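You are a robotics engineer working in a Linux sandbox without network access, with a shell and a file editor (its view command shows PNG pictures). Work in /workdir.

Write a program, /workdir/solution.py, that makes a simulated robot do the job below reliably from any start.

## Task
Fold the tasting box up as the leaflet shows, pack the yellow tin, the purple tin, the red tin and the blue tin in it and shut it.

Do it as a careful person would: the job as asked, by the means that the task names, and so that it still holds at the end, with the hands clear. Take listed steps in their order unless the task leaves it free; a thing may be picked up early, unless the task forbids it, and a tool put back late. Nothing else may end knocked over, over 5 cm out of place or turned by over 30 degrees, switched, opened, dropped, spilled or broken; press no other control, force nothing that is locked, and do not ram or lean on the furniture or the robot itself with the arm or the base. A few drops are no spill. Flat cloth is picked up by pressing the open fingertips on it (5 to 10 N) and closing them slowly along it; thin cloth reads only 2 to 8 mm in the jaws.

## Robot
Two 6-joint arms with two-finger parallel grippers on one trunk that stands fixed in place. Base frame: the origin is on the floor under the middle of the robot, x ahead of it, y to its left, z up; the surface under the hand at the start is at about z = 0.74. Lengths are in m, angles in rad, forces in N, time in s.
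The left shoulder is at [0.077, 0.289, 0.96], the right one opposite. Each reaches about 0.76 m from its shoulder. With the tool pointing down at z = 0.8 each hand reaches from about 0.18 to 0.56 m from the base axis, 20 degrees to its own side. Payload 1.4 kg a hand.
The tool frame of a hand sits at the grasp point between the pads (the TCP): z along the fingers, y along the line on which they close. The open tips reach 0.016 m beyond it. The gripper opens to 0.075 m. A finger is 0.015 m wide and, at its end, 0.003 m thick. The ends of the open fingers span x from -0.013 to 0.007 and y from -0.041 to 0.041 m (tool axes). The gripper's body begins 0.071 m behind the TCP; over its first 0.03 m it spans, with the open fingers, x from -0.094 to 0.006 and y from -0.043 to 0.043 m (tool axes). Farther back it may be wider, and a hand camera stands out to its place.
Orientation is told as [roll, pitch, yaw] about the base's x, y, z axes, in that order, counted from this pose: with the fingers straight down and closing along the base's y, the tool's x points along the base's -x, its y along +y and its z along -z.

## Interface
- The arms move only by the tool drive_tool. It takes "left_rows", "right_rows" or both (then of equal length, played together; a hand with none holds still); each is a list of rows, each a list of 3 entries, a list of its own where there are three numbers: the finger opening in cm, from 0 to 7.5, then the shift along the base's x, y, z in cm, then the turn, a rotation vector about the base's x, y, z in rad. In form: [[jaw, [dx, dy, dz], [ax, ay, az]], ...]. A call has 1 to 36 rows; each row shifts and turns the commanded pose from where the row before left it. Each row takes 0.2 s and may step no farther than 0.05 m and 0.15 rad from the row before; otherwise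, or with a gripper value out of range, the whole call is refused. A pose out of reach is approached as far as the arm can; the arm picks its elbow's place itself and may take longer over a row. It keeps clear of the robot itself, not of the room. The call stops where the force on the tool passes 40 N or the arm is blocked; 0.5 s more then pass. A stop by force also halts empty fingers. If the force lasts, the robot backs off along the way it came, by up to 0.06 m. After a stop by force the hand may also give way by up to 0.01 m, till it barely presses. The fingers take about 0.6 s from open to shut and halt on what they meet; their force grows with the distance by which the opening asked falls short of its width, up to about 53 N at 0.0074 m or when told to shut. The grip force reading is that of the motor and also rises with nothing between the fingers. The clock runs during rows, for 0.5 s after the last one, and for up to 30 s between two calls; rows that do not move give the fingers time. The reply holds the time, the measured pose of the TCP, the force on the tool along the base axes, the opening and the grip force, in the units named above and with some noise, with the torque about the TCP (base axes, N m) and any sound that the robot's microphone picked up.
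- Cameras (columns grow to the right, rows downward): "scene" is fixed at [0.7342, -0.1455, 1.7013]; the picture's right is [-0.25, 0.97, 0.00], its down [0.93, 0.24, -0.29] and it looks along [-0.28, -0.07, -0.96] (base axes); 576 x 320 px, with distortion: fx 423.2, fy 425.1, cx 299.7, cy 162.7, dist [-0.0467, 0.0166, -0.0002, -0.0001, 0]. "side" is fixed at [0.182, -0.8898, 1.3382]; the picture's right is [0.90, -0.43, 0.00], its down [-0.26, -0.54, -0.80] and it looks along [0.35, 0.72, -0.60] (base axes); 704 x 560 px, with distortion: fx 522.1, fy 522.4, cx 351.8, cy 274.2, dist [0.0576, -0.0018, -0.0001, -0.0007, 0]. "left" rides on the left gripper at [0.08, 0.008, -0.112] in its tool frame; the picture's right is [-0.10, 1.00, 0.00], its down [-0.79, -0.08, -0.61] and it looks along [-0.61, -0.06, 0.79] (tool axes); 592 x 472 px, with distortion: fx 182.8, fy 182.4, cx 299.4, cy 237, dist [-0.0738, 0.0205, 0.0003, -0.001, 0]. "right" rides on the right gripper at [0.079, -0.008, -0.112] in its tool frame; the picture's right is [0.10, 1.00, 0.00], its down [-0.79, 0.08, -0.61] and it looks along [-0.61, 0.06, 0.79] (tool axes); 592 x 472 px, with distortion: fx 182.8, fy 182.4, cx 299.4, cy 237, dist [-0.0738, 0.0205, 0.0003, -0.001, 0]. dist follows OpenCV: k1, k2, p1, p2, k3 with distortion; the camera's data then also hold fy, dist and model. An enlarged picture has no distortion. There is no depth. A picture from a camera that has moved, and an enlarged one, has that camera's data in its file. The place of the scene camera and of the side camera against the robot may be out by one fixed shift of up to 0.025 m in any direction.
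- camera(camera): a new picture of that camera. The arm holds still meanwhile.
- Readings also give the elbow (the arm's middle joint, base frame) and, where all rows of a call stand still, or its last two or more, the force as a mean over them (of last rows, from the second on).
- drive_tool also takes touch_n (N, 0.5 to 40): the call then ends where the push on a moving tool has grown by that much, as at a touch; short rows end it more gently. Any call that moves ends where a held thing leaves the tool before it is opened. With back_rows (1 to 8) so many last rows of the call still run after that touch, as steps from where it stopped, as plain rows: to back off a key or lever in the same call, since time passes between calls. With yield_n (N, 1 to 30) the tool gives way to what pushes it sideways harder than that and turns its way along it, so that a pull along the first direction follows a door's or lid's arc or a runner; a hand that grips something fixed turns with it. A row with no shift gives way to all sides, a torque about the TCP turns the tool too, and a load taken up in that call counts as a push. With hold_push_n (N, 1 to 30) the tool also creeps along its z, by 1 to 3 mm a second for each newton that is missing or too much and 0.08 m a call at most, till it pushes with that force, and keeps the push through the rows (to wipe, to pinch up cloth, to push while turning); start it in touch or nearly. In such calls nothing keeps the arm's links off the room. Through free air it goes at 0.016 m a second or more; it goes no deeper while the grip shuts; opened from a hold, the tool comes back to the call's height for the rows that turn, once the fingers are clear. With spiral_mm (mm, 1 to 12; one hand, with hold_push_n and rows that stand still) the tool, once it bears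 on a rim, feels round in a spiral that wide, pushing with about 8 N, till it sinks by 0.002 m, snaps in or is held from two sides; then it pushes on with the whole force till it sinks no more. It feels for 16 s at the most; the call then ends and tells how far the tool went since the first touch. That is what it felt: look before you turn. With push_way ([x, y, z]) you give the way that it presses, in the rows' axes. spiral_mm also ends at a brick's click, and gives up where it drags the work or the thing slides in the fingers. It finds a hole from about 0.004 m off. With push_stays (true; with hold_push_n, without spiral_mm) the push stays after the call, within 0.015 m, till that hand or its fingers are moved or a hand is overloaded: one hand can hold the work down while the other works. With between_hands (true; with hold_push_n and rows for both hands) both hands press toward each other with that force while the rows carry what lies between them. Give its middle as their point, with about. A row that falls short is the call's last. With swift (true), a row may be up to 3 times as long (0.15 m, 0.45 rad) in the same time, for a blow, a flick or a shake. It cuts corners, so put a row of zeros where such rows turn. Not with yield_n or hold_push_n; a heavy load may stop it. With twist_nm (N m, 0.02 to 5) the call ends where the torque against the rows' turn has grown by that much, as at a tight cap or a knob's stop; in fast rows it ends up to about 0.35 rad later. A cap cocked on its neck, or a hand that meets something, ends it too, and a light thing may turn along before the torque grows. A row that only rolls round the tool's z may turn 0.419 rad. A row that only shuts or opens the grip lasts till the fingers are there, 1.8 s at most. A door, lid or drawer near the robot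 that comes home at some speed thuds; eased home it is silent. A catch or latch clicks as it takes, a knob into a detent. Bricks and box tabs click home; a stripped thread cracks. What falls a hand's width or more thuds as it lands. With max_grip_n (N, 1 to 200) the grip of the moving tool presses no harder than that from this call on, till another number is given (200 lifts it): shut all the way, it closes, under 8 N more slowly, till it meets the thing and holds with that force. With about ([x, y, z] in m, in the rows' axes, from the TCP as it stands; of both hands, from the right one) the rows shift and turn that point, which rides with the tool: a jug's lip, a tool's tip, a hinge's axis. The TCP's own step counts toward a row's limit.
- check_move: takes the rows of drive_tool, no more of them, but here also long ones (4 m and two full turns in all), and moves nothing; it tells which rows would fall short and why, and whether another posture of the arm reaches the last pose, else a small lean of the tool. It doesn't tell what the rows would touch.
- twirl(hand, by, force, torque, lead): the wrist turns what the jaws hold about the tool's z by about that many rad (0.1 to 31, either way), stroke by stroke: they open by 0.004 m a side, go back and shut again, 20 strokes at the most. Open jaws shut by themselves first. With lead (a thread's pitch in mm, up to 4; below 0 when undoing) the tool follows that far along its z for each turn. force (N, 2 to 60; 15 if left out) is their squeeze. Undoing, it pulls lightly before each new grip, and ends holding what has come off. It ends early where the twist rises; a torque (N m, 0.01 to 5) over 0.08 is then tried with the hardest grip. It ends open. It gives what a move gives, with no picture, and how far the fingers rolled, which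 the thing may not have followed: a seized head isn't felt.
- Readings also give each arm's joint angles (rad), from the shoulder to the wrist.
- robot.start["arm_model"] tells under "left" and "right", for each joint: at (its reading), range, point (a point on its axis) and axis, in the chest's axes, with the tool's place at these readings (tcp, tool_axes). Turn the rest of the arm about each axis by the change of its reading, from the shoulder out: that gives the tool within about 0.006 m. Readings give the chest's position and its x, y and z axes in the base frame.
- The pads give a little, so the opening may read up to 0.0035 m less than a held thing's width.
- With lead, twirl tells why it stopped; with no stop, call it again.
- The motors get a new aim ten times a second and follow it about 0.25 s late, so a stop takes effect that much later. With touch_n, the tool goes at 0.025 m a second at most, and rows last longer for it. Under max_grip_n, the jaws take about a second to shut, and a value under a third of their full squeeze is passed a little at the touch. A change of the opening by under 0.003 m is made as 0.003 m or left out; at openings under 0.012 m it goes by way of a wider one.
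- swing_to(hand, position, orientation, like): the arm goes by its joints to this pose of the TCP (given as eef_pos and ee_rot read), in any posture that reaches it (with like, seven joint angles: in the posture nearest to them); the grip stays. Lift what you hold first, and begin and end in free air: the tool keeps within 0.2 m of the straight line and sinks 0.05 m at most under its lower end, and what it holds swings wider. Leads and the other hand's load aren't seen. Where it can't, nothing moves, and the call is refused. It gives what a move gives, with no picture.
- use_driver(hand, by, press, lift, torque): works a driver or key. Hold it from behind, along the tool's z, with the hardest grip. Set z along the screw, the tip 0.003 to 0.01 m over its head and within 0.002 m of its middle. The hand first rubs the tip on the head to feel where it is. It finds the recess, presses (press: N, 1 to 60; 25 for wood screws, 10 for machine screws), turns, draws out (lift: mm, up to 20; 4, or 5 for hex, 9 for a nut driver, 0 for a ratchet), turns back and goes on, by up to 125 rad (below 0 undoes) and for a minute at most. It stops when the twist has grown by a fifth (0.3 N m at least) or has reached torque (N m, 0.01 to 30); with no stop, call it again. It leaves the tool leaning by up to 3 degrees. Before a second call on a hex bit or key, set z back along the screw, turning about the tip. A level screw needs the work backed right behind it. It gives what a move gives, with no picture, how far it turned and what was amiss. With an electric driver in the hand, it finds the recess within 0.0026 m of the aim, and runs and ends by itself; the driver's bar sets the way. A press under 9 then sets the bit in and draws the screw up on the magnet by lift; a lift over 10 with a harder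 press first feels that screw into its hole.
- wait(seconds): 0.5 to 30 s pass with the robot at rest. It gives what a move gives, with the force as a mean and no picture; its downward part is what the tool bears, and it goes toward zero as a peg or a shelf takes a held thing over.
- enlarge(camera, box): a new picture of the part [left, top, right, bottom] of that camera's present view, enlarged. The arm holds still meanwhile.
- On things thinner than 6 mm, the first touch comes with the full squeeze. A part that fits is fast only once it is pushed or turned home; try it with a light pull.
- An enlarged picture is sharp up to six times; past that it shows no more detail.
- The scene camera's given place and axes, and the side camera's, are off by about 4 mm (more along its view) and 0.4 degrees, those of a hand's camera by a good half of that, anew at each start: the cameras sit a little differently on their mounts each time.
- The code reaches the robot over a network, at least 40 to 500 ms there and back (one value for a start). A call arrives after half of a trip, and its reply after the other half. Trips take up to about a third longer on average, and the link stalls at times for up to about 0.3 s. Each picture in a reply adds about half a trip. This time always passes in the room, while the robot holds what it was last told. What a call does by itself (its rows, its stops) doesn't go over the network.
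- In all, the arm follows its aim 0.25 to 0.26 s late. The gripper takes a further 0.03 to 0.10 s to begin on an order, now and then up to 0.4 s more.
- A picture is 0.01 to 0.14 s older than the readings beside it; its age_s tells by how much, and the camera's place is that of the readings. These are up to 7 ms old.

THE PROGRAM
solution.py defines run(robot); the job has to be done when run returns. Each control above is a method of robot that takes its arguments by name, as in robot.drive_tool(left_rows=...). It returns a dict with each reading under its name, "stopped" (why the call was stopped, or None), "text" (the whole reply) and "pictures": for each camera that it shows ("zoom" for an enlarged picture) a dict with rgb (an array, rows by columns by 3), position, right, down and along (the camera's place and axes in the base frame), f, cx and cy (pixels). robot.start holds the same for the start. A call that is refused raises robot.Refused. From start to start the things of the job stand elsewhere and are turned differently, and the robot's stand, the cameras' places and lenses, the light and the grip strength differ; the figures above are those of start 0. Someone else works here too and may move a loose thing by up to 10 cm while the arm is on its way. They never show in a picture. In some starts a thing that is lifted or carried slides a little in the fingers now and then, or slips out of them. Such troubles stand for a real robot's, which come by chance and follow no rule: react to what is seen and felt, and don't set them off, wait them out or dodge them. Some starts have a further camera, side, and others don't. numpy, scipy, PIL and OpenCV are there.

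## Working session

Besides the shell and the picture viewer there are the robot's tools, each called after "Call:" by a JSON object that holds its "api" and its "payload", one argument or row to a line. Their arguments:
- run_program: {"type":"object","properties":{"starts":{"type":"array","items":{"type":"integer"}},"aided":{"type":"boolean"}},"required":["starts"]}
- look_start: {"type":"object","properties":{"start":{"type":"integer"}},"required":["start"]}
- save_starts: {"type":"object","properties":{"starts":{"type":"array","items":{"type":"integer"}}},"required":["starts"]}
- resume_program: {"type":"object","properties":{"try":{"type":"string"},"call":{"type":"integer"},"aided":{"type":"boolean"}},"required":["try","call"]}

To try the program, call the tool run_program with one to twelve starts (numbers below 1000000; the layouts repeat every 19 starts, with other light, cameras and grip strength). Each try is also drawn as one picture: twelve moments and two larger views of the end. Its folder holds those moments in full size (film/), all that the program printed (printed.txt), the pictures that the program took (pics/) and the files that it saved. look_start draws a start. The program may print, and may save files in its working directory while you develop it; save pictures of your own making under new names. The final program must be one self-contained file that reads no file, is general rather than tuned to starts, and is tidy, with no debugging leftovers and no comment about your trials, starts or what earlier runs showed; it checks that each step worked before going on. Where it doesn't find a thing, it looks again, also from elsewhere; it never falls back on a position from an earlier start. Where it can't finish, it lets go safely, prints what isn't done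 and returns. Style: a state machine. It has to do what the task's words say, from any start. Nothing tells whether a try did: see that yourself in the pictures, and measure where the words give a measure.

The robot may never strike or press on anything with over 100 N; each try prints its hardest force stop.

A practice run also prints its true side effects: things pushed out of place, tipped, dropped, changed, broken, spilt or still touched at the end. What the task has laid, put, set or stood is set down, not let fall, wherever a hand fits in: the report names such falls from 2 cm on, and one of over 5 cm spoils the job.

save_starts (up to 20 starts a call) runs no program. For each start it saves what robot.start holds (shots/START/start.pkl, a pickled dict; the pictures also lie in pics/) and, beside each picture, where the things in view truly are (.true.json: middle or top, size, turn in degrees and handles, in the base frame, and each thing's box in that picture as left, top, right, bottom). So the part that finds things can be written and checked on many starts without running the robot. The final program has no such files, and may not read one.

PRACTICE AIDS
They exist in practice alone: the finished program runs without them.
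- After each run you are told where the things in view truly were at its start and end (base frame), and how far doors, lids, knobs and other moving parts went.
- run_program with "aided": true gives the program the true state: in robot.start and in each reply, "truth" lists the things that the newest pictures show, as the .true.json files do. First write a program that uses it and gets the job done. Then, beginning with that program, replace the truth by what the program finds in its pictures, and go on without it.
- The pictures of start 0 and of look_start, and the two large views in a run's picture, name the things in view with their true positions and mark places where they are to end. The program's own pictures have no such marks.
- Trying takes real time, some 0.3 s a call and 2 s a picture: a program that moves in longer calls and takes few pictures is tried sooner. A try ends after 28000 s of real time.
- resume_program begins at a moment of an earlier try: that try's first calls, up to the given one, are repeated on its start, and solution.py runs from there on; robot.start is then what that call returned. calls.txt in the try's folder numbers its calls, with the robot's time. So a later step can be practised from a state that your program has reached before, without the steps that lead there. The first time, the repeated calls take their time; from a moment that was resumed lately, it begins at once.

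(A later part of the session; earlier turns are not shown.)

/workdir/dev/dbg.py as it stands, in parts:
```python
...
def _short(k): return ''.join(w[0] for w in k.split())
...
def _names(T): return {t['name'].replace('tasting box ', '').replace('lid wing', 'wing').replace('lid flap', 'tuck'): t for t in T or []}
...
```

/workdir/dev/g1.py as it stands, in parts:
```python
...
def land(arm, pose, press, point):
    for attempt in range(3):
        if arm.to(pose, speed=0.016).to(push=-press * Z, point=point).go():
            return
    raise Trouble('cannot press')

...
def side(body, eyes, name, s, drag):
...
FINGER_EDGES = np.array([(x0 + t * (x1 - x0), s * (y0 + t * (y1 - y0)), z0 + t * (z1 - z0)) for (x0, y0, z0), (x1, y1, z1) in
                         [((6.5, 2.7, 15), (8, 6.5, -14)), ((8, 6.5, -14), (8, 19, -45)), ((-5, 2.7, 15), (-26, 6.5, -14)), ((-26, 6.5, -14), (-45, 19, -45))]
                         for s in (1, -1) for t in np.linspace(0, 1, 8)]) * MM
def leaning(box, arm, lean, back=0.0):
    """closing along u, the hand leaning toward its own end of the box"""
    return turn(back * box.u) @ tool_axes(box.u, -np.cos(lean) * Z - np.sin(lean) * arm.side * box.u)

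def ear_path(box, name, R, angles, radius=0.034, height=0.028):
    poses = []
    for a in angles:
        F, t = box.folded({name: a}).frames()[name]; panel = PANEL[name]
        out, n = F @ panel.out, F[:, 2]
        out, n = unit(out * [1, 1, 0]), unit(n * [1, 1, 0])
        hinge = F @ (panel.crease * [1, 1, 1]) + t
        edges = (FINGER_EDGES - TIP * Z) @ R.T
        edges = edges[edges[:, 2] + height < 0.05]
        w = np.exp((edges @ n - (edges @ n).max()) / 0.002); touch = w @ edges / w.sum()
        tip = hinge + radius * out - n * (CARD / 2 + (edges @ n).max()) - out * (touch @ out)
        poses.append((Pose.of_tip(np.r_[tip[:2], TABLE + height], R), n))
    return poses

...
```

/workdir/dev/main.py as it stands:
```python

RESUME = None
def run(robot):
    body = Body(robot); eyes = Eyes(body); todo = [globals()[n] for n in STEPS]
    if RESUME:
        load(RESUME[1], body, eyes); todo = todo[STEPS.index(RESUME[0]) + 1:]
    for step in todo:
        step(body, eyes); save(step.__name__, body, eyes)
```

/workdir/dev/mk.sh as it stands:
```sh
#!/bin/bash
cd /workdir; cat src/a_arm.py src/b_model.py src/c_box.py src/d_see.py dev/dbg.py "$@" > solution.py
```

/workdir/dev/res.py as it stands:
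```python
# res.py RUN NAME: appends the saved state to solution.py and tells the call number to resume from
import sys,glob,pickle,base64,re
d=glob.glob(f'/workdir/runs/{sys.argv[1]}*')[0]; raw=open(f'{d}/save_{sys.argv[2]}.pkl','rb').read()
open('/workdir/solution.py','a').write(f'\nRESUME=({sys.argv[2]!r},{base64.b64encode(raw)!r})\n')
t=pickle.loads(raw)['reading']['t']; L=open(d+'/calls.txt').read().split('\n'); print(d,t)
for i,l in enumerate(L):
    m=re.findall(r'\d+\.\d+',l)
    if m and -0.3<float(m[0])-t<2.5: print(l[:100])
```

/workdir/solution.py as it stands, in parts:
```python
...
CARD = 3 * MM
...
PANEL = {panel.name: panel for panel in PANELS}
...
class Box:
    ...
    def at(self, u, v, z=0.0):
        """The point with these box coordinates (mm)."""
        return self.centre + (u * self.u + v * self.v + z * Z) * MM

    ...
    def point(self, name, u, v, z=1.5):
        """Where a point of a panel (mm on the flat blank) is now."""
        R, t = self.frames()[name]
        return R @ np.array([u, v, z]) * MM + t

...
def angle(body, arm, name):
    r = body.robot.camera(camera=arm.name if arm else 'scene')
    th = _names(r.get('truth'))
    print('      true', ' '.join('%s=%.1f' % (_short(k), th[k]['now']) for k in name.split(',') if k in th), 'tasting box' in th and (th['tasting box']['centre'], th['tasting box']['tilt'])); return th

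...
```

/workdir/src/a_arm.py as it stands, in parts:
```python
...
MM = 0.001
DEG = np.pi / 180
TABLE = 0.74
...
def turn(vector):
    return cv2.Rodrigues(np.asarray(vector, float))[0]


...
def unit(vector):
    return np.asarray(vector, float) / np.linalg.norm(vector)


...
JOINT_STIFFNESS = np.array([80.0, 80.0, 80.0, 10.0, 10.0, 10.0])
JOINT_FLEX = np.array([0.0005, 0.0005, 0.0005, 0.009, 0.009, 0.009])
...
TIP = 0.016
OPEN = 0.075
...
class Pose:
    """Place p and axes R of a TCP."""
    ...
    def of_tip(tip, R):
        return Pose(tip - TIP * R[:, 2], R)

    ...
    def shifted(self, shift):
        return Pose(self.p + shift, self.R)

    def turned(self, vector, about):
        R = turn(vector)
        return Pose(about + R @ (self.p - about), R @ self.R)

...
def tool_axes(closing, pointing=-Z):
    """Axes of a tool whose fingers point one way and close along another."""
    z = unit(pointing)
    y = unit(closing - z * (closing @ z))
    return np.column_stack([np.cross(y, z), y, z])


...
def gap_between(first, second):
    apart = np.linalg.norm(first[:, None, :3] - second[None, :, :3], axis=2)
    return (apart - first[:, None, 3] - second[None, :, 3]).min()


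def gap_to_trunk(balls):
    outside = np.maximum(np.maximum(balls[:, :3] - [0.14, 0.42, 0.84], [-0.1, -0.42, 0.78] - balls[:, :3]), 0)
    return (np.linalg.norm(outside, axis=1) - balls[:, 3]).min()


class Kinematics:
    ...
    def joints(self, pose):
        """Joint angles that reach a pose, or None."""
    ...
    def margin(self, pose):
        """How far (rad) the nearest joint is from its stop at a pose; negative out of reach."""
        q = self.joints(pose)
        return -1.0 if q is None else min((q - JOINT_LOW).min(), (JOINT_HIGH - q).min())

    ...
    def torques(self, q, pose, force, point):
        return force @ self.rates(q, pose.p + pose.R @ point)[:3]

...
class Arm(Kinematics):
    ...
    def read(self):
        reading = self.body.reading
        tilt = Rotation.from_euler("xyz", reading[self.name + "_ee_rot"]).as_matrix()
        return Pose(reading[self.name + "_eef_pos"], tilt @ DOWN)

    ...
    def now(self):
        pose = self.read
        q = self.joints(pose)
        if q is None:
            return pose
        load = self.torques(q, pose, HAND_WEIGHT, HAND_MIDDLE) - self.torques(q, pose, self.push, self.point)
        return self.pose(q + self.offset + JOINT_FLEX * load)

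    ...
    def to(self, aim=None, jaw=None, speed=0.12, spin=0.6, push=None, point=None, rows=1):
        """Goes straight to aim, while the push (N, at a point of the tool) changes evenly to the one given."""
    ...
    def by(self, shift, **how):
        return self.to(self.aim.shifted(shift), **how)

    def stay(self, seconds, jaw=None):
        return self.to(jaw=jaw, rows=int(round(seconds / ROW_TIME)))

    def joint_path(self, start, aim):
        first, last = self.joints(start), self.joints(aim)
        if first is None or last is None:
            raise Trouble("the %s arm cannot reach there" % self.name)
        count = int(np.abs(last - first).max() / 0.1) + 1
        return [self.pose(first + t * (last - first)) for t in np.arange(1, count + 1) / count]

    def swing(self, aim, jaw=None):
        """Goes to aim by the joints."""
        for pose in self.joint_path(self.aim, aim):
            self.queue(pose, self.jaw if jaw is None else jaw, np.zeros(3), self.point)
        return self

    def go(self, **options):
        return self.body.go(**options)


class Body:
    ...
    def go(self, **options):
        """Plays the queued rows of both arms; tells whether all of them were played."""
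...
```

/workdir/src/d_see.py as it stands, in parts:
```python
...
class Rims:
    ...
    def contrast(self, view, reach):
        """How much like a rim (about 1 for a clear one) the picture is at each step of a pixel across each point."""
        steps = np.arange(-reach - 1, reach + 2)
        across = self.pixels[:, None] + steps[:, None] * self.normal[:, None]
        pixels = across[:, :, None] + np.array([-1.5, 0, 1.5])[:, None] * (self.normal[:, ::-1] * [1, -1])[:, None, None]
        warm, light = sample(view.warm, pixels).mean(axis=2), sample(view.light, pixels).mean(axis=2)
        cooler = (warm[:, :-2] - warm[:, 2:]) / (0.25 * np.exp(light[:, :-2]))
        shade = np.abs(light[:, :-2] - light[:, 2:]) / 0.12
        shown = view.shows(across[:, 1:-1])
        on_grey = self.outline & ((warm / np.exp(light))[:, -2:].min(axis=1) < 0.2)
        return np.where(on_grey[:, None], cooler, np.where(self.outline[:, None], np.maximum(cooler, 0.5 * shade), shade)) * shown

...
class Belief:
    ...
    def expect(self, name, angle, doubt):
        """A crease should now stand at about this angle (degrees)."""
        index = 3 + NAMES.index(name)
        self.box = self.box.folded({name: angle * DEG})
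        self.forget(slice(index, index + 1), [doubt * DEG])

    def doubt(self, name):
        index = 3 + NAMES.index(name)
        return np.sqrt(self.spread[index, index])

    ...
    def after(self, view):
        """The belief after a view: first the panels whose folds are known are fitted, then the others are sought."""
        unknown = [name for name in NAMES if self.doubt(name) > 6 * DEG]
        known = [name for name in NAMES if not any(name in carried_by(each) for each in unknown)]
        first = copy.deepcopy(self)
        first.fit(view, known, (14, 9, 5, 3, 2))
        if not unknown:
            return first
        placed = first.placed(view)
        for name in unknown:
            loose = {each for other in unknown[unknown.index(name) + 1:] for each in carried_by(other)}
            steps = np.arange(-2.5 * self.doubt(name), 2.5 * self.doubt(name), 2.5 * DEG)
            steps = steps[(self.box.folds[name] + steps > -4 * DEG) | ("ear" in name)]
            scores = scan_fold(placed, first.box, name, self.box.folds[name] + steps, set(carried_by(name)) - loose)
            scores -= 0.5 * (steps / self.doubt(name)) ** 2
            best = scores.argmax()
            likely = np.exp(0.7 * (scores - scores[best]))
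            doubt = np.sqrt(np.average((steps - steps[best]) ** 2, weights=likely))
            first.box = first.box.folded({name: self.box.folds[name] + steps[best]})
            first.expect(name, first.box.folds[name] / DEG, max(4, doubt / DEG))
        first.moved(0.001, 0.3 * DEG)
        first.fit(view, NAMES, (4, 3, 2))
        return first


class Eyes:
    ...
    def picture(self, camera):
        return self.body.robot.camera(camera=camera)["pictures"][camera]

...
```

Call:
{"api": "run_program", "payload": {
  "starts": [7],
  "aided": true
}}

```text
start 7: the program ran to its end; ended at 193 s after 100 calls; force stops 0; side effects: tasting box is still touched; picture: runs/031_start7/film.png
truly, at the start (base frame, m): tasting box middle [0.398, -0.071, 0.741], turned 160.0 degrees; tin middle [0.63, 0.222, 0.756], turned 114.0 degrees; tasting box inside top [0.397, -0.072, 0.743], turned 160.0 degrees; tin middle [0.432, 0.213, 0.756], turned -101.0 degrees; tin middle [0.398, 0.382, 0.756], turned 32.0 degrees; tin middle [0.54, 0.317, 0.756], turned -172.0 degrees; tasting box right side middle [0.297, -0.034, 0.741], turned to -0.0 degrees (shut 90.0, open 0.0); tasting box right back ear middle [0.261, -0.134, 0.741], turned to 0.0 degrees (shut 90.0, open 0.0); tasting box right front ear middle [0.334, 0.067, 0.741], turned to -0.0 degrees (shut 90.0, open 0.0); tasting box back wall middle [0.361, -0.171, 0.741], turned to -0.0 degrees (shut 90.0, open 0.0); tasting box front wall middle [0.434, 0.03, 0.741], turned to -0.0 degrees (shut 90.0, open 0.0); tasting box right lid wing middle [0.235, -0.237, 0.741], turned to 0.0 degrees (shut 90.0, open 0.0); tasting box wall top middle [0.444, 0.056, 0.741], turned to -0.0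 degrees (shut 90.0, open 0.0); tasting box inner wall middle [0.453, 0.083, 0.741], turned to -0.0 degrees (shut 90.0, open 0.0); tasting box lid middle [0.327, -0.267, 0.741], turned to -0.0 degrees (shut 90.0, open 0.0); tasting box left side middle [0.498, -0.107, 0.741], turned to -0.0 degrees (shut 90.0, open 0.0)
truly, at the end (base frame, m): tasting box middle [0.369, -0.119, 0.741], turned 178.0 degrees; tin middle [0.63, 0.222, 0.756], turned 114.0 degrees; tasting box inside top [0.369, -0.121, 0.743], turned 178.0 degrees; tin middle [0.432, 0.213, 0.756], turned -101.0 degrees; tin middle [0.398, 0.382, 0.756], turned 32.0 degrees; tin middle [0.54, 0.317, 0.756], turned -172.0 degrees; tasting box back wall middle [0.366, -0.226, 0.741], turned to 0.0 degrees (shut 90.0, open 0.0); tasting box left back ear middle [0.43, -0.216, 0.77], turned to 52.9 degrees (shut 90.0, open 0.0); tasting box right front ear middle [0.286, -0.009, 0.766], turned to 1.1 degrees (shut 90.0, open 0.0); tasting box right back ear middle [0.28, -0.223, 0.766], turned to -0.8 degrees (shut 90.0, open 0.0); tasting box left side middle [0.455, -0.121, 0.766], turned to 80.3 degrees (shut 90.0, open 0.0); tasting box right side middle [0.283, -0.117, 0.766], turned to 78.9 degrees (shut 90.0, open 0.0); tasting box front wall middle [0.372, -0.012, 0.742], turned to 0.0 degrees (shut 90.0, open 0.0); tasting box wall top middle [0.373, 0.016, 0.742], turned to 0.3 degrees (shut 90.0, open 0.0); tasting box inner wall middle [0.374, 0.044, 0.742], turned to 1.3 degrees (shut 90.0, open 0.0); tasting box lid middle [0.363, -0.327, 0.742], turned to -0.0 degrees (shut 90.0, open 0.0)
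truly, parts that move: tasting box right side turns from 90 (shut) to 0 (open) degrees: -0 at the start, -0 to 136.3 on the way, 78.9 at the end; tasting box right back ear turns from 90 (shut) to 0 (open) degrees: 0 at the start, -2.5 to 1.1 on the way, -0.8 at the end; tasting box right front ear turns from 90 (shut) to 0 (open) degrees: -0 at the start, -2.4 to 1.1 on the way, 1.1 at the end; tasting box back wall turns from 90 (shut) to 0 (open) degrees: -0 at the start, -0.6 to 0.1 on the way, 0 at the end; tasting box front wall turns from 90 (shut) to 0 (open) degrees: -0 at the start, -0 to 0.8 on the way, 0 at the end; tasting box right lid wing turns from 90 (shut) to 0 (open) degrees: 0 at the start, 0 to 0 on the way, 0 at the end; tasting box wall top turns from 90 (shut) to 0 (open) degrees: -0 at the start, -0 to 0.3 on the way, 0.3 at the end; tasting box inner wall turns from 90 (shut) to 0 (open) degrees: -0 at the start, -0 to 1.3 on the way, 1.3 at the end
psi -2.1 g 69.1 Fg 4 F -1 24
roll   t17 a 16.8 z 3.2 psi 18.4 g 65.6 Fg 12 F 2 22
  look4 r q0.91 0.391 -0.071 70 err -5 -1 -0 tilt 0 rs=9~2/8
down   t25 a 2.5 z 1.9 psi -2.4 g 64.8 Fg 0 F -1 12
close  t26 a -0.8 z 2.7 psi -2.8 g 52.7 Fg 0 F 1 13
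close  t27 a -1.2 z 2.8 psi -2.7 g 51.0 Fg 8 F 1 13
drawn  t41 a 22.2 z 39.5 psi 23.8 g 1.9 Fg 54 F -0 12
drag   t45 a 4.7 z 43.9 psi -1.1 g 2.2 Fg 33 F -2 1
over   t53 a 35.6 z 28.1 psi 37.5 g 3.0 Fg 24 F -0 13
      true rs=136.3 ([0.37, -0.116, 0.741], 0)
  look5 r q0.98 0.361 -0.122 87 err -2 -2 -1 tilt 0 rs=80~1/79
SAVED side1 t58.2
  look6 r q0.88 0.360 -0.122 88 err -3 -2 -0 tilt 0 rfe=-6~2/-1
down   t65 a 18.8 z 1.5 psi -2.7 g 74.5 Fg 0 F -3 23
close  t66 a 15.0 z 2.2 psi -2.2 g 70.2 Fg 0 F 0 23
close  t68 a 14.7 z 2.1 psi -2.3 g 66.2 Fg 0 F -1 24
close  t69 a 14.9 z 2.1 psi -2.1 g 65.1 Fg 11 F 3 25
roll   t74 a 14.9 z 2.5 psi 19.1 g 62.1 Fg 10 F 1 25
  look7 r q0.88 0.362 -0.122 87 err -3 -2 -1 tilt 0 rfe=-5~2/-1 ls=8~2/9
down   t81 a 4.6 z 2.0 psi -3.3 g 65.6 Fg 0 F -2 13
close  t82 a -2.8 z 1.9 psi -2.0 g 54.8 Fg 0 F 3 13
close  t83 a -3.0 z 2.4 psi -1.7 g 51.6 Fg 0 F 5 12
close  t84 a -3.4 z 2.2 psi -2.1 g 47.8 Fg 0 F 2 14
close  t86 a -4.4 z 2.3 psi -1.7 g 46.7 Fg 11 F 3 13
drawn  t100 a 19.8 z 40.3 psi 25.0 g 1.9 Fg 54 F -2 11
over   t107 a 36.4 z 27.6 psi 49.4 g 2.4 Fg 21 F -1 13
      true ls=141.7 ([0.365, -0.12, 0.741], 0)
  look8 r q0.89 0.364 -0.120 87 err -3 0 -1 tilt 0 ls=83~1/82
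SAVED side2 t113.0
  look9 l q0.97 0.363 -0.118 88 err -4 2 -0 tilt 0 
  look10 r q0.96 0.362 -0.119 88 err -5 1 -0 tilt 0 
   F [ 0.5 -4.6 -0.9] [ 13.077 -17.497  -0.723]
      true lbe=93.8 ls=91.8 ([0.369, -0.119, 0.742], 0)
  look11 r q0.91 0.363 -0.119 88 err -6 -1 -1 tilt 0 lbe=52~1/53
  look12 r q0.97 0.364 -0.119 88 err -5 -1 -1 tilt 0 
   F [ 0.4 -1.5  1.4] [-15.23   -0.148   2.349]
      true rbe=0.4 rs=127.5 ([0.369, -0.118, 0.741], 0)
  look13 r q0.97 0.365 -0.120 88 err -4 -2 -1 tilt 0 rbe=51~4/1
SAVED ears1 t154.5
  look14 l q0.95 0.366 -0.118 89 err -3 0 -0 tilt 0 rbe=51~4/1
   F [-1.   5.3 -0.8] [ 9.789 18.151 -1.425]
      true lfe=102.0 ls=88.6 ([0.369, -0.119, 0.741], 0)
  look15 l q0.89 0.366 -0.117 89 err -3 2 1 tilt 0 rbe=50~3/1 lfe=78~1/58
  look16 l q0.96 0.365 -0.117 89 err -4 2 1 tilt 0 rbe=50~3/1
   F [-1.9  2.1  2. ] [-16.308   7.328   4.708]
      true rfe=0.7 rs=126.0 ([0.369, -0.119, 0.741], 0)
  look17 l q0.93 0.366 -0.116 89 err -3 3 1 tilt 0 rfe=63~2/1 rbe=50~3/-1
SAVED ears2 t192.7
```

```bash
cd /workdir && python3 dev/looks.py 031 2 800 11 13 15 17
```

```text
  look0 r q0.91 0.363 -0.119 88 err -6 -1 -1 tilt 0 lbe=52~1/53
   0.1 s
  look0 r q0.97 0.365 -0.120 88 err -4 -2 -1 tilt 0 rbe=51~4/1
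   0.1 s
  look0 l q0.89 0.366 -0.117 89 err -3 2 1 tilt 0 rbe=50~3/1 lfe=78~1/58
   0.1 s
  look0 l q0.93 0.366 -0.116 89 err -3 3 1 tilt 0 rfe=63~2/1 rbe=50~3/-1
   0.1 s
```

View /workdir/dev/m.png

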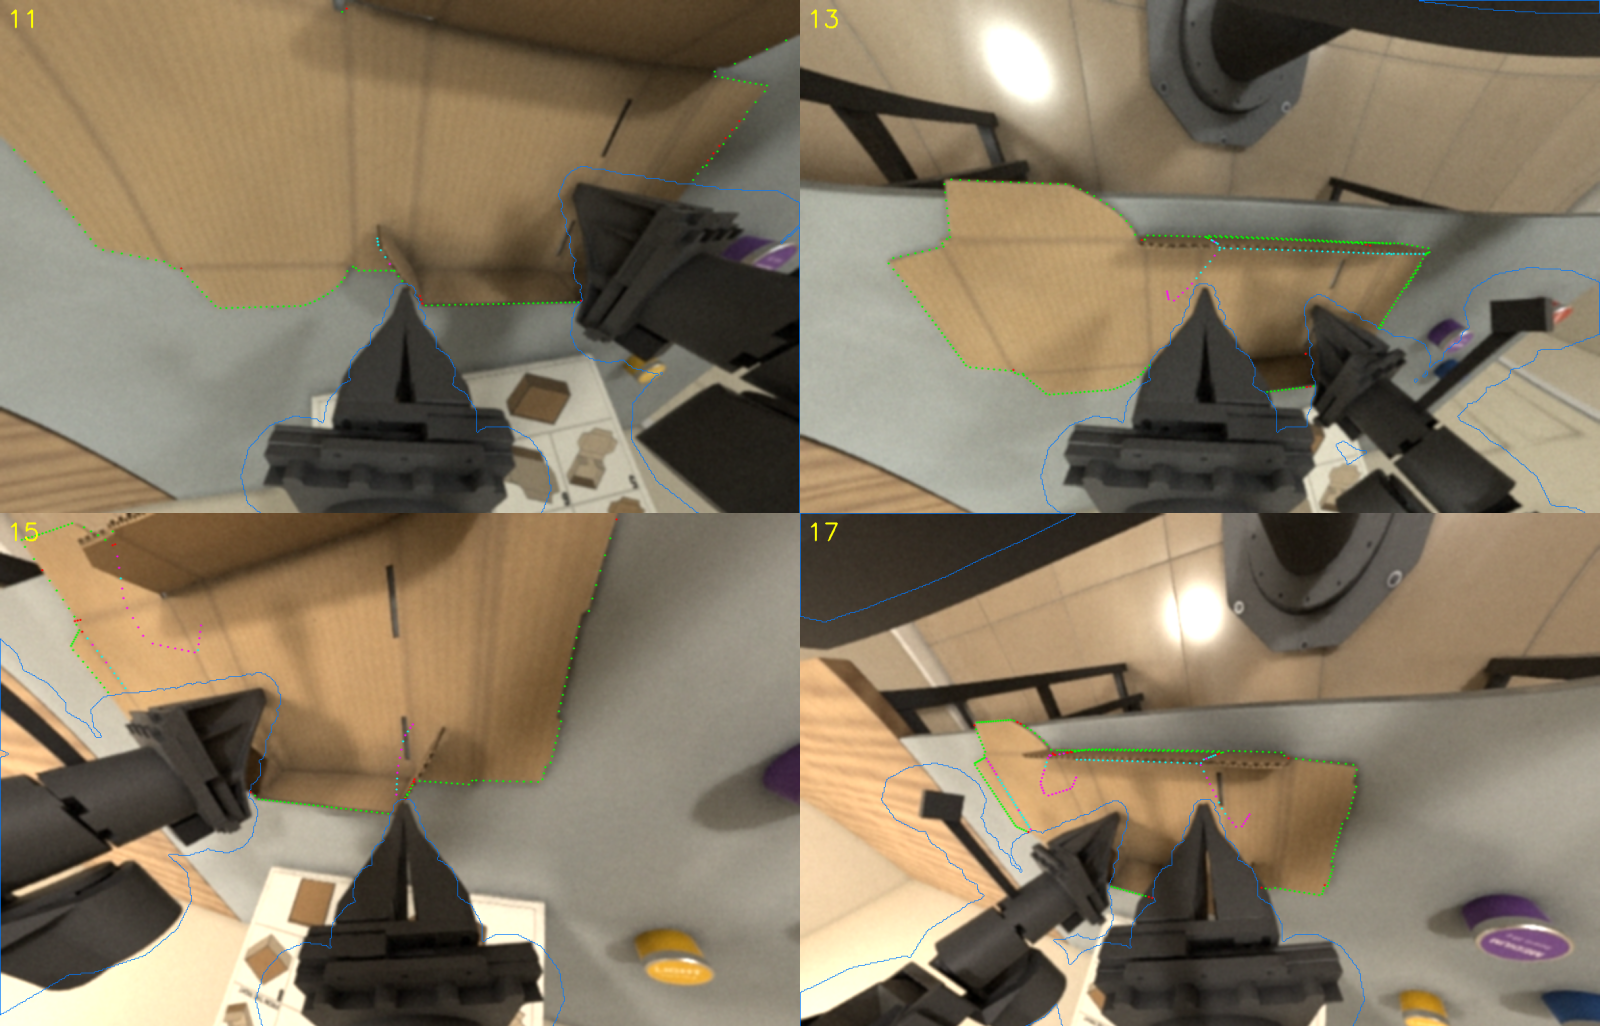

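```bash
cd /workdir && python3 - <<'EOF'
s=open('src/a_arm.py').read()
s=s.replace('''    def joint_path(self, start, aim):''','''    def insist(self, way, most):
        """Pushes harder along a way, up to most (N), by as much as the tool lags along it; gives that lag."""
        lag = (self.aim.tip - self.now.tip) @ way
        rates = way @ self.rates(self.joints(self.aim), self.aim.tip)[:3]
        more = np.clip(lag / np.sum(rates ** 2 * (1 / JOINT_STIFFNESS + JOINT_FLEX)), -self.push @ way, most - self.push @ way)
        self.to(push=self.push + more * way, rows=2)
        return lag

    def room(self, poses, jaw=0.0):
        """How freely the arm takes these poses: below 0 not at all, from 1 on with ease."""
        other = self.body.other(self)
        others, least = other.balls(other.aim, other.jaw), np.inf
        for pose in poses:
            balls = self.balls(pose, jaw)
            least = min(least, (self.margin(pose) - 0.02) / 0.2, (gap_to_trunk(balls) - 0.026) / 0.02, (gap_between(balls, others) - 0.012) / 0.02)
        return least

    def joint_path(self, start, aim):''')
open('src/a_arm.py','w').write(s)
s=open('src/d_see.py').read()
s=s.replace('''            steps = np.arange(-2.5 * self.doubt(name), 2.5 * self.doubt(name), 2.5 * DEG)
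            steps = steps[(self.box.folds[name] + steps > -4 * DEG) | ("ear" in name)]
''','''            steps = np.arange(-5 if "ear" in name else 0, 136, 2.5) * DEG - self.box.folds[name]
''').replace("scores -= 0.5 * (steps / self.doubt(name)) ** 2","scores -= np.log(1 + (steps / self.doubt(name)) ** 2)")
s=s.replace('''        shade = np.abs(light[:, :-2] - light[:, 2:]) / 0.12
''','''        shade = (light[:, 2:] - light[:, :-2]) / 0.12
        shade = np.maximum(shade, -0.5 * shade)
''')
open('src/d_see.py','w').write(s)
s=open('dev/g1.py').read()
a=s.index('def ear_path')
s=s[:a]+'''def ear_path(box, name, arm, yaw, lean, angles, radius=0.042, height=0.011):
    """Poses in which a closed hand pushes an ear round, low down, and the way it pushes in each."""
    poses = []; panel = PANEL[name]; side = PANEL[panel.parent]
    along, inward = panel.out[0] * box.u, -side.out[1] * box.v
    hinge = box.point(panel.parent, panel.crease[0] / MM, side.out[1] * 95)
    x = turn(yaw * Z) @ along
    for a in angles:
        out, n = np.cos(a) * along + np.sin(a) * inward, np.cos(a) * inward - np.sin(a) * along
        slope = 0.13 * abs(np.cross(x, inward)[2]) + 0.7 * max(0, -x @ inward) + 0.08
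        pointing = unit(-Z - np.tan(lean) * along + slope * np.clip(1.4 - a, 0, 1) * inward)
        R = tool_axes(np.cross(pointing, x), pointing)
        edges = (FINGER_EDGES - TIP * Z) @ R.T
        edges = edges[edges[:, 2] + height < 0.05]
        w = np.exp((edges @ n - (edges @ n).max()) / 0.002); touch = w @ edges / w.sum()
        tip = hinge + radius * out - n * (CARD / 2 + (edges @ n).max()) - out * (touch @ out)
        poses.append((Pose.of_tip(np.r_[tip[:2], TABLE + height], R), n))
    return poses

def hold_base(arm, box, u, lean=20 * DEG, v=0):
    pose = Pose.of_tip(box.at(u, v, 3), leaning(box, arm, lean))
    arm.swing(pose.shifted(0.09 * Z), jaw=0).to(pose.shifted(0.009 * Z), speed=0.08).go(max_grip_n=20)
    land(arm, pose, 18, TIP * Z)

def ears(body, eyes, end):
    pusher, holder = (body.right, body.left) if end == 'back' else (body.left, body.right)
    box = eyes.box
    if holder is body.left:
        pusher.swing(Pose.of_tip(box.at(-130, 0, 120), leaning(box, pusher, 10 * DEG)), jaw=0).go()
        holder.swing(Pose.of_tip(box.at(110, 0, 110), leaning(box, holder, 15 * DEG)), jaw=OPEN).go(max_grip_n=200); eyes.look(holder)
    else:
        pusher.to(push=0).by(0.09 * Z).swing(Pose.of_tip(box.at(130, 0, 120), leaning(box, pusher, 10 * DEG))).go()
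    hold_base(holder, eyes.box, 55 * holder.side)
    angles = np.arange(-24, 139, 9) * DEG
    for hand in ('left', 'right'):
        name = '%s %s ear' % (hand, end)
        ways = [(y * DEG, l * DEG) for y in (0, 20, -20, 40, -40, 60, -60, 80, -80) for l in (20, 30)]
        rooms = [min(1, pusher.room([p for p, _ in ear_path(eyes.box, name, pusher, *way, angles[::3])])) for way in ways]
        way = ways[np.argmax(rooms)]; print(name, np.array(way) / DEG, max(rooms))
        path = ear_path(eyes.box, name, pusher, *way, angles)
        pusher.swing(path[0][0].shifted(0.07 * Z), jaw=0).go(); eyes.look(pusher)
        path = ear_path(eyes.box, name, pusher, *way, angles)
        pusher.to(path[0][0].shifted(0.07 * Z)).to(path[0][0], speed=0.08)
        for a, (pose, n) in zip(angles[1:], path[1:]):
            pusher.to(pose, push=n * 4 * np.clip(a, 0, 1), spin=0.4)
        pusher.go()
        for k in range(2):
            print('   lag %.1f' % (pusher.insist(n, 9) / MM), pusher.force, (pusher.now.tip - pusher.aim.tip) * 1000); pusher.stay(1.4).go()
        angle(body, pusher, name + ',%s side' % hand)
        for pose, n in path[-2:8:-2]:
            pusher.to(pose, push=0)
        pusher.by(0.07 * Z).go()
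        eyes.belief.expect(name, 75, 15); eyes.belief.expect(hand + ' side', eyes.box.folds[hand + ' side'] / DEG, 4); eyes.look(pusher)
def ears1(body, eyes): ears(body, eyes, 'back')
def ears2(body, eyes): ears(body, eyes, 'front')
'''
open('dev/g1.py','w').write(s)
EOF
dev/mk.sh dev/g1.py dev/main.py; echo "STEPS=['begin','side1','side2','ears1','ears2']" >> solution.py; python3 dev/res.py 031 side2
cat > dev/dry.py <<'EOF'
# runs the resumed solution without contact or vision: tells of poses out of reach and near collisions
import sys, pickle, numpy as np, runpy, io, contextlib, base64
from scipy.spatial.transform import Rotation as Ro
import os; os.makedirs('/tmp/dry',exist_ok=True); os.chdir('/tmp/dry')
g={}; exec(open('/workdir/solution.py').read(),g)
class Fake:
    class Refused(Exception): pass
    def __init__(s):
        s.start=pickle.loads(base64.b64decode(g['RESUME'][1]))['reading']; s.s=dict(s.start); s.n=0; s.p=0
    def drive_tool(s,left_rows=None,right_rows=None,**k):
        s.s=dict(s.s); s.n+=1; n=0
        for h,rows in(('left',left_rows),('right',right_rows)):
            if not rows: continue
            assert len(rows)<=36
            for j,d,a in rows: assert 0<=j<=7.5 and np.linalg.norm(d)<=5 and np.linalg.norm(a)<=0.15,(j,d,a)
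            arm=getattr(B[0],h); q=arm.joints(arm.aim); P=arm.pose(q-arm.offset-g['JOINT_FLEX']*(arm.torques(q,arm.aim,g['HAND_WEIGHT'],g['HAND_MIDDLE'])-arm.torques(q,arm.aim,arm.push,arm.point)))
            s.s[h+'_eef_pos']=P.p.tolist(); s.s[h+'_ee_rot']=Ro.from_matrix(P.R@g['DOWN']).as_euler('xyz').tolist(); s.s[h+'_finger_gap']=max(j/100,0.003); s.s[h+'_grip_force']=10; n=len(rows)
        s.s['t']+=0.2*n+0.5; s.s['text']=''
        return s.s
    def camera(s,camera): s.p+=1; return s.s
    def wait(s,seconds): return s.s
B=[]; _i=g['Body'].__init__
def init(self,r): B.append(self); _i(self,r)
g['Body'].__init__=init
def look(self,*a,**k): f.p+=1; return True
g['Eyes'].look=look
f=Fake(); o=io.StringIO()
try:
    with contextlib.redirect_stdout(o): g['run'](f)
finally:
    L=[l for l in o.getvalue().split('\n') if not l.startswith(('close','down','roll','drawn','   lag','      true'))]; print('\n'.join(L[:30])); print('dry: calls',f.n,'pics',f.p,'t',round(f.s['t']))
EOF
python3 dev/dry.py
```

```text
/workdir/runs/031_start7 113.0
63 113.0 s drive_tool
64 113.2 s camera
left back ear [ 0. 20.] 1
right back ear [ 0. 20.] 0.8268079290083353
SAVED ears1 t151.8
left front ear [ 0. 30.] 0.20695427385926646

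dry: calls 17 pics 7 t 161Traceback (most recent call last):
  File "/workdir/dev/dry.py", line 29, in <module>
    with contextlib.redirect_stdout(o): g['run'](f)
                                        ~~~~~~~~^^^
  File "<string>", line 1119, in run
  File "<string>", line 1111, in ears2
  File "<string>", line 1097, in ears
  File "<string>", line 296, in swing
  File "<string>", line 290, in joint_path
Trouble: the left arm cannot reach there
```

```bash
cd /workdir && python3 - <<'EOF'
s=open('src/a_arm.py').read()
s=s.replace('''    def turned(self, vector, about):''','''    def back(self, length):
        return self.shifted(-length * self.R[:, 2])

    def turned(self, vector, about):''')
open('src/a_arm.py','w').write(s)
s=open('dev/g1.py').read()
s=s.replace("path[0][0].shifted(0.07 * Z)","path[0][0].back(0.07)").replace("pusher.by(0.07 * Z).go()\n        eyes.belief.expect(name, 75","pusher.to(pusher.aim.back(0.075)).go()\n        eyes.belief.expect(name, 75")
s=s.replace("for y in (0, 20, -20, 40, -40, 60, -60, 80, -80) for l in (20, 30)]","for y in (0, 20, -20, 40, -40, 60, -60, 80, -80) for l in (20, 30, 38)]")
s=s.replace("pusher.to(push=0).by(0.09 * Z).swing","pusher.to(push=0).to(pusher.aim.back(0.09)).swing")
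open('dev/g1.py','w').write(s)
EOF
cat > dev/b.sh <<'EOF'
#!/bin/bash
# b.sh "files" "steps" [RUN STEP]
cd /workdir; dev/mk.sh $1 dev/main.py; echo "STEPS='$2'.split()" >> solution.py
if [ -n "$3" ]; then python3 dev/res.py $3 $4; python3 dev/dry.py; fi
EOF
chmod +x dev/b.sh; dev/b.sh dev/g1.py "begin side1 side2 ears1 ears2" 031 side2
```

```text
/workdir/runs/031_start7 113.0
63 113.0 s drive_tool
64 113.2 s camera
left back ear [ 0. 20.] 1
right back ear [ 0. 20.] 0.8268079290083353
SAVED ears1 t152.6
left front ear [ 0. 38.] 1
right front ear [ 0. 20.] 1
SAVED ears2 t192.1

dry: calls 27 pics 13 t 192
```

Call:
{"api": "resume_program", "payload": {
  "try": "031_start7",
  "call": 64,
  "aided": true
}}

```text
start 7: the program ran to its end; ended at 205 s after 40 calls; force stops 0; side effects: tasting box is still touched; picture: runs/032_start7/film.png
truly, at the start (base frame, m): tasting box middle [0.398, -0.071, 0.741], turned 160.0 degrees; tin middle [0.63, 0.222, 0.756], turned 114.0 degrees; tasting box inside top [0.397, -0.072, 0.743], turned 160.0 degrees; tin middle [0.432, 0.213, 0.756], turned -101.0 degrees; tin middle [0.398, 0.382, 0.756], turned 32.0 degrees; tin middle [0.54, 0.317, 0.756], turned -172.0 degrees; tasting box right side middle [0.297, -0.034, 0.741], turned to -0.0 degrees (shut 90.0, open 0.0); tasting box right back ear middle [0.261, -0.134, 0.741], turned to 0.0 degrees (shut 90.0, open 0.0); tasting box right front ear middle [0.334, 0.067, 0.741], turned to -0.0 degrees (shut 90.0, open 0.0); tasting box back wall middle [0.361, -0.171, 0.741], turned to -0.0 degrees (shut 90.0, open 0.0); tasting box front wall middle [0.434, 0.03, 0.741], turned to -0.0 degrees (shut 90.0, open 0.0); tasting box right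 lid wing middle [0.235, -0.237, 0.741], turned to 0.0 degrees (shut 90.0, open 0.0); tasting box wall top middle [0.444, 0.056, 0.741], turned to -0.0 degrees (shut 90.0, open 0.0); tasting box inner wall middle [0.453, 0.083, 0.741], turned to -0.0 degrees (shut 90.0, open 0.0); tasting box lid middle [0.327, -0.267, 0.741], turned to -0.0 degrees (shut 90.0, open 0.0); tasting box left side middle [0.498, -0.107, 0.741], turned to -0.0 degrees (shut 90.0, open 0.0)
truly, at the end (base frame, m): tasting box middle [0.364, -0.121, 0.741], turned 175.0 degrees; tin middle [0.63, 0.222, 0.756], turned 114.0 degrees; tasting box inside top [0.364, -0.122, 0.743], turned 175.0 degrees; tin middle [0.432, 0.213, 0.756], turned -101.0 degrees; tin middle [0.398, 0.382, 0.756], turned 32.0 degrees; tin middle [0.54, 0.317, 0.756], turned -172.0 degrees; tasting box back wall middle [0.355, -0.227, 0.741], turned to 0.0 degrees (shut 90.0, open 0.0); tasting box right front ear middle [0.292, -0.007, 0.767], turned to 9.2 degrees (shut 90.0, open 0.0); tasting box left back ear middle [0.441, -0.233, 0.766], turned to 7.7 degrees (shut 90.0, open 0.0); tasting box right back ear middle [0.273, -0.219, 0.767], turned to 8.1 degrees (shut 90.0, open 0.0); tasting box left side middle [0.453, -0.128, 0.765], turned to 71.4 degrees (shut 90.0, open 0.0); tasting box right side middle [0.278, -0.113, 0.766], turned to 79.0 degrees (shut 90.0, open 0.0); tasting box wall top middle [0.376, 0.014, 0.742], turned to 1.0 degrees (shut 90.0, open 0.0); tasting box inner wall middle [0.378, 0.042, 0.742], turned to 0.0 degrees (shut 90.0, open 0.0); tasting box front wall middle [0.373, -0.014, 0.741], turned to -0.0 degrees (shut 90.0, open 0.0); tasting box lid middle [0.346, -0.328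, 0.741], turned to -0.0 degrees (shut 90.0, open 0.0)
truly, parts that move: tasting box right side turns from 90 (shut) to 0 (open) degrees: -0 at the start, -0 to 136.3 on the way, 79 at the end; tasting box right back ear turns from 90 (shut) to 0 (open) degrees: 0 at the start, -2.5 to 16.9 on the way, 8.1 at the end; tasting box right front ear turns from 90 (shut) to 0 (open) degrees: -0 at the start, -2.4 to 22.7 on the way, 9.2 at the end; tasting box back wall turns from 90 (shut) to 0 (open) degrees: -0 at the start, -6.1 to 0.5 on the way, 0 at the end; tasting box front wall turns from 90 (shut) to 0 (open) degrees: -0 at the start, -1.7 to 1.6 on the way, -0 at the end; tasting box right lid wing turns from 90 (shut) to 0 (open) degrees: 0 at the start, 0 to 0.1 on the way, 0.1 at the end; tasting box wall top turns from 90 (shut) to 0 (open) degrees: -0 at the start, -0 to 1.5 on the way, 1 at the end; tasting box inner wall turns from 90 (shut) to 0 (open) degrees: -0 at the start, -0 to -0 on the way, 0 at the end
  look9 l q0.97 0.363 -0.118 88 err -4 2 -0 tilt 0 
left back ear [ 0. 20.] 1
  look10 r q0.94 0.362 -0.119 87 err -5 3 -1 tilt 0 
   lag -37.0 [-1.2 -0.9  0.9] [39.99  13.537 15.281]
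   lag -27.8 [1.7 0.5 0.9] [28.028  9.758 12.759]
      true lbe=7.2 ls=109.0 ([0.367, -0.121, 0.742], 0)
  look11 r q0.87 0.360 -0.120 86 err -4 2 0 tilt 0 lbe=7~1/8
right back ear [ 0. 20.] 0.7215434372542731
  look12 r q0.95 0.359 -0.119 86 err -5 3 -0 tilt 0 
   lag 4.6 [ -2.7 -12.7  10.4] [-30.914 -36.535   0.7  ]
   lag 2.6 [ -0.1 -12.7   9. ] [-32.479 -34.981   0.703]
      true rbe=15.1 rs=113.3 ([0.363, -0.118, 0.743], 1)
  look13 r q0.95 0.359 -0.119 85 err -5 0 0 tilt 0 rbe=9~1/8
SAVED ears1 t159.2
left front ear [ 0. 38.] 1
  look14 l q0.90 0.359 -0.119 85 err -5 1 -0 tilt 0 
   lag -25.9 [-0.5  0.3 -0.6] [ 20.939 -18.188  18.892]
   lag -7.3 [-1.1  1.3  0.6] [ 5.868 -5.241  7.934]
      true lfe=137.2 ls=71.3 ([0.364, -0.12, 0.741], 0)
  look15 l q0.88 0.359 -0.119 85 err -5 1 -0 tilt 0 lfe=89~3/85
right front ear [ 0. 20.] 1
  look16 l q0.98 0.357 -0.119 85 err -7 1 -0 tilt 0 
   lag -4.2 [-4.3 12.5  8.6] [-36.669  41.346   5.688]
   lag -4.1 [-2.5 10.5  8. ] [-36.541  41.337   5.815]
      true rfe=22.2 rs=98.6 ([0.364, -0.121, 0.742], 0)
  look17 l q0.99 0.358 -0.120 85 err -6 1 0 tilt 0 rfe=9~1/9
SAVED ears2 t204.6
```

```bash
cd /workdir && cat > dev/g2.py <<'EOF'

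def eartest(body, eyes):
    pusher, holder = body.right, body.left
    box = eyes.box
    pusher.swing(Pose.of_tip(box.at(-130, 0, 120), leaning(box, pusher, 10 * DEG)), jaw=0).go()
    holder.swing(Pose.of_tip(box.at(110, 0, 110), leaning(box, holder, 15 * DEG)), jaw=OPEN).go(max_grip_n=200); eyes.look(holder)
    hold_base(holder, eyes.box, 55 * holder.side)
    angles = np.arange(-24, 139, 9) * DEG
    name = 'right back ear'; way = (0, 20 * DEG)
    path = ear_path(eyes.box, name, pusher, *way, angles)
    pusher.swing(path[0][0].back(0.07), jaw=0).go(); eyes.look(pusher)
    path = ear_path(eyes.box, name, pusher, *way, angles)
    pusher.to(path[0][0].back(0.07)).to(path[0][0], speed=0.08).go()
    for a, (pose, n) in list(zip(angles, path))[1:11]:
        pusher.to(pose, spin=0.4).go()
        b = eyes.box; d = pusher.now.tip - b.centre
        print('%.0f' % (a / DEG), np.round([d @ b.u * 1000, d @ b.v * 1000, d[2] * 1000], 1), 'F', pusher.force, np.round((pusher.now.tip - pusher.aim.tip) * 1000, 1), end='')
        eyes.picture('right'); th = _names(eyes.truth); print(' '.join(' %s=%.1f' % (_short(k), th[k]['now']) for k in (name, 'right side', 'back wall') if k in th))
EOF
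dev/b.sh "dev/g1.py dev/g2.py" "begin side1 side2 eartest" 031 side2 2>&1 | head -3
```

```text
/workdir/runs/031_start7 113.0
63 113.0 s drive_tool
64 113.2 s camera
```

Call:
{"api": "resume_program", "payload": {
  "try": "031_start7",
  "call": 64,
  "aided": true
}}

```text
start 7: the program ran to its end; ended at 142 s after 28 calls; force stops 0; side effects: tasting box is still touched; tasting box right back ear is still touched; picture: runs/033_start7/film.png
truly, at the start (base frame, m): tasting box middle [0.398, -0.071, 0.741], turned 160.0 degrees; tin middle [0.63, 0.222, 0.756], turned 114.0 degrees; tasting box inside top [0.397, -0.072, 0.743], turned 160.0 degrees; tin middle [0.432, 0.213, 0.756], turned -101.0 degrees; tin middle [0.398, 0.382, 0.756], turned 32.0 degrees; tin middle [0.54, 0.317, 0.756], turned -172.0 degrees; tasting box right side middle [0.297, -0.034, 0.741], turned to -0.0 degrees (shut 90.0, open 0.0); tasting box right back ear middle [0.261, -0.134, 0.741], turned to 0.0 degrees (shut 90.0, open 0.0); tasting box right front ear middle [0.334, 0.067, 0.741], turned to -0.0 degrees (shut 90.0, open 0.0); tasting box back wall middle [0.361, -0.171, 0.741], turned to -0.0 degrees (shut 90.0, open 0.0); tasting box front wall middle [0.434, 0.03, 0.741], turned to -0.0 degrees (shut 90.0, open 0.0); tasting box right lid wing middle [0.235, -0.237, 0.741], turned to 0.0 degrees (shut 90.0, open 0.0); tasting box wall top middle [0.444, 0.056, 0.741], turned to -0.0 degrees (shut 90.0, open 0.0); tasting box inner wall middle [0.453, 0.083, 0.741], turned to -0.0 degrees (shut 90.0, open 0.0); tasting box lid middle [0.327, -0.267, 0.741], turned to -0.0 degrees (shut 90.0, open 0.0); tasting box left side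 middle [0.498, -0.107, 0.741], turned to -0.0 degrees (shut 90.0, open 0.0)
truly, at the end (base frame, m): tasting box middle [0.368, -0.122, 0.743], turned 178.0 degrees; tin middle [0.63, 0.222, 0.756], turned 114.0 degrees; tasting box inside top [0.368, -0.123, 0.744], turned 178.0 degrees; tin middle [0.432, 0.213, 0.756], turned -101.0 degrees; tin middle [0.398, 0.382, 0.756], turned 32.0 degrees; tin middle [0.54, 0.317, 0.756], turned -172.0 degrees; tasting box right back ear middle [0.296, -0.224, 0.766], turned to 14.0 degrees (shut 90.0, open 0.0); tasting box front wall middle [0.372, -0.015, 0.742], turned to 0.7 degrees (shut 90.0, open 0.0); tasting box wall top middle [0.373, 0.013, 0.742], turned to -0.0 degrees (shut 90.0, open 0.0); tasting box back wall middle [0.363, -0.228, 0.743], turned to -3.1 degrees (shut 90.0, open 0.0); tasting box right front ear middle [0.298, -0.011, 0.765], turned to -1.2 degrees (shut 90.0, open 0.0); tasting box right lid wing middle [0.263, -0.329, 0.742], turned to 0.0 degrees (shut 90.0, open 0.0); tasting box inner wall middle [0.374, 0.041, 0.742], turned to -0.0 degrees (shut 90.0, open 0.0); tasting box left front ear middle [0.458, -0.018, 0.766], turned to -1.1 degrees (shut 90.0, open 0.0); tasting box right side middle [0.294, -0.118, 0.767], turned to 107.4 degrees (shut 90.0, open 0.0); tasting box left side middle [0.452, -0.125, 0.767], turned to 82.2 degrees (shut 90.0, open 0.0)
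truly, parts that move: tasting box right side turns from 90 (shut) to 0 (open) degrees: -0 at the start, -0 to 107.4 on the way, 107.4 at the end; tasting box right back ear turns from 90 (shut) to 0 (open) degrees: 0 at the start, -1.2 to 14.5 on the way, 14 at the end; tasting box right front ear turns from 90 (shut) to 0 (open) degrees: -0 at the start, -1.2 to -0 on the way, -1.2 at the end; tasting box back wall turns from 90 (shut) to 0 (open) degrees: -0 at the start, -3.1 to -0 on the way, -3.1 at the end; tasting box front wall turns from 90 (shut) to 0 (open) degrees: -0 at the start, -0 to 0.7 on the way, 0.7 at the end; tasting box right lid wing turns from 90 (shut) to 0 (open) degrees: 0 at the start, 0 to 0 on the way, 0 at the end; tasting box wall top turns from 90 (shut) to 0 (open) degrees: -0 at the start, -0 to -0 on the way, -0 at the end; tasting box inner wall turns from 90 (shut) to 0 (open) degrees: -0 at the start, -0 to -0 on the way, -0 at the end
  look9 l q0.97 0.363 -0.118 88 err -4 2 -0 tilt 0 
  look10 r q0.95 0.362 -0.120 88 err -5 2 -0 tilt 0 
-15 [-102.9  100.5   11.6] F [-2.3  0.9  1. ] [-0.3 -0.6  0.6] rbe=-1.2  rs=78.6  bw=-0.0
-6 [-107.9   94.8   11.5] F [-1.2  0.5  0.1] [-1.2 -0.1  0.5] rbe=1.4  rs=78.6  bw=-0.0
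3 [-116.2   89.3   10.6] F [-0.4  0.6  1.8] [-3.3  0.  -0.4] rbe=6.7  rs=80.3  bw=-0.0
12 [-124.1   83.8    9.9] F [-2.   2.3  0.9] [-5.1  0.6 -1.1] rbe=7.2  rs=85.8  bw=-0.0
21 [-126.8   77.7    9. ] F [-3.2  0.8  2.1] [-6.7  0.7 -2. ] rbe=8.5  rs=91.8  bw=-0.0
30 [-127.1   74.     8.6] F [-2.2  0.   0. ] [-8.5  0.4 -2.4] rbe=13.1  rs=95.1  bw=-0.0
39 [-126.4   72.8    7.3] F [-3.9 -1.3  2.1] [-12.3  -1.   -3.7] rbe=14.5  rs=98.0  bw=-0.2
48 [-125.4   72.4    7.5] F [-3.3 -1.5 -0.6] [-16.1  -3.5  -3.5] rbe=14.4  rs=101.1  bw=-1.2
57 [-124.3   72.2    7.2] F [-3.5 -1.   2.8] [-19.5  -6.9  -3.8] rbe=14.4  rs=104.3  bw=-2.2
66 [-121.    73.1    6.7] F [-3.2 -2.3  1.5] [-23.3  -8.9  -4.3] rbe=14.0  rs=107.4  bw=-3.1
SAVED eartest t141.6
```

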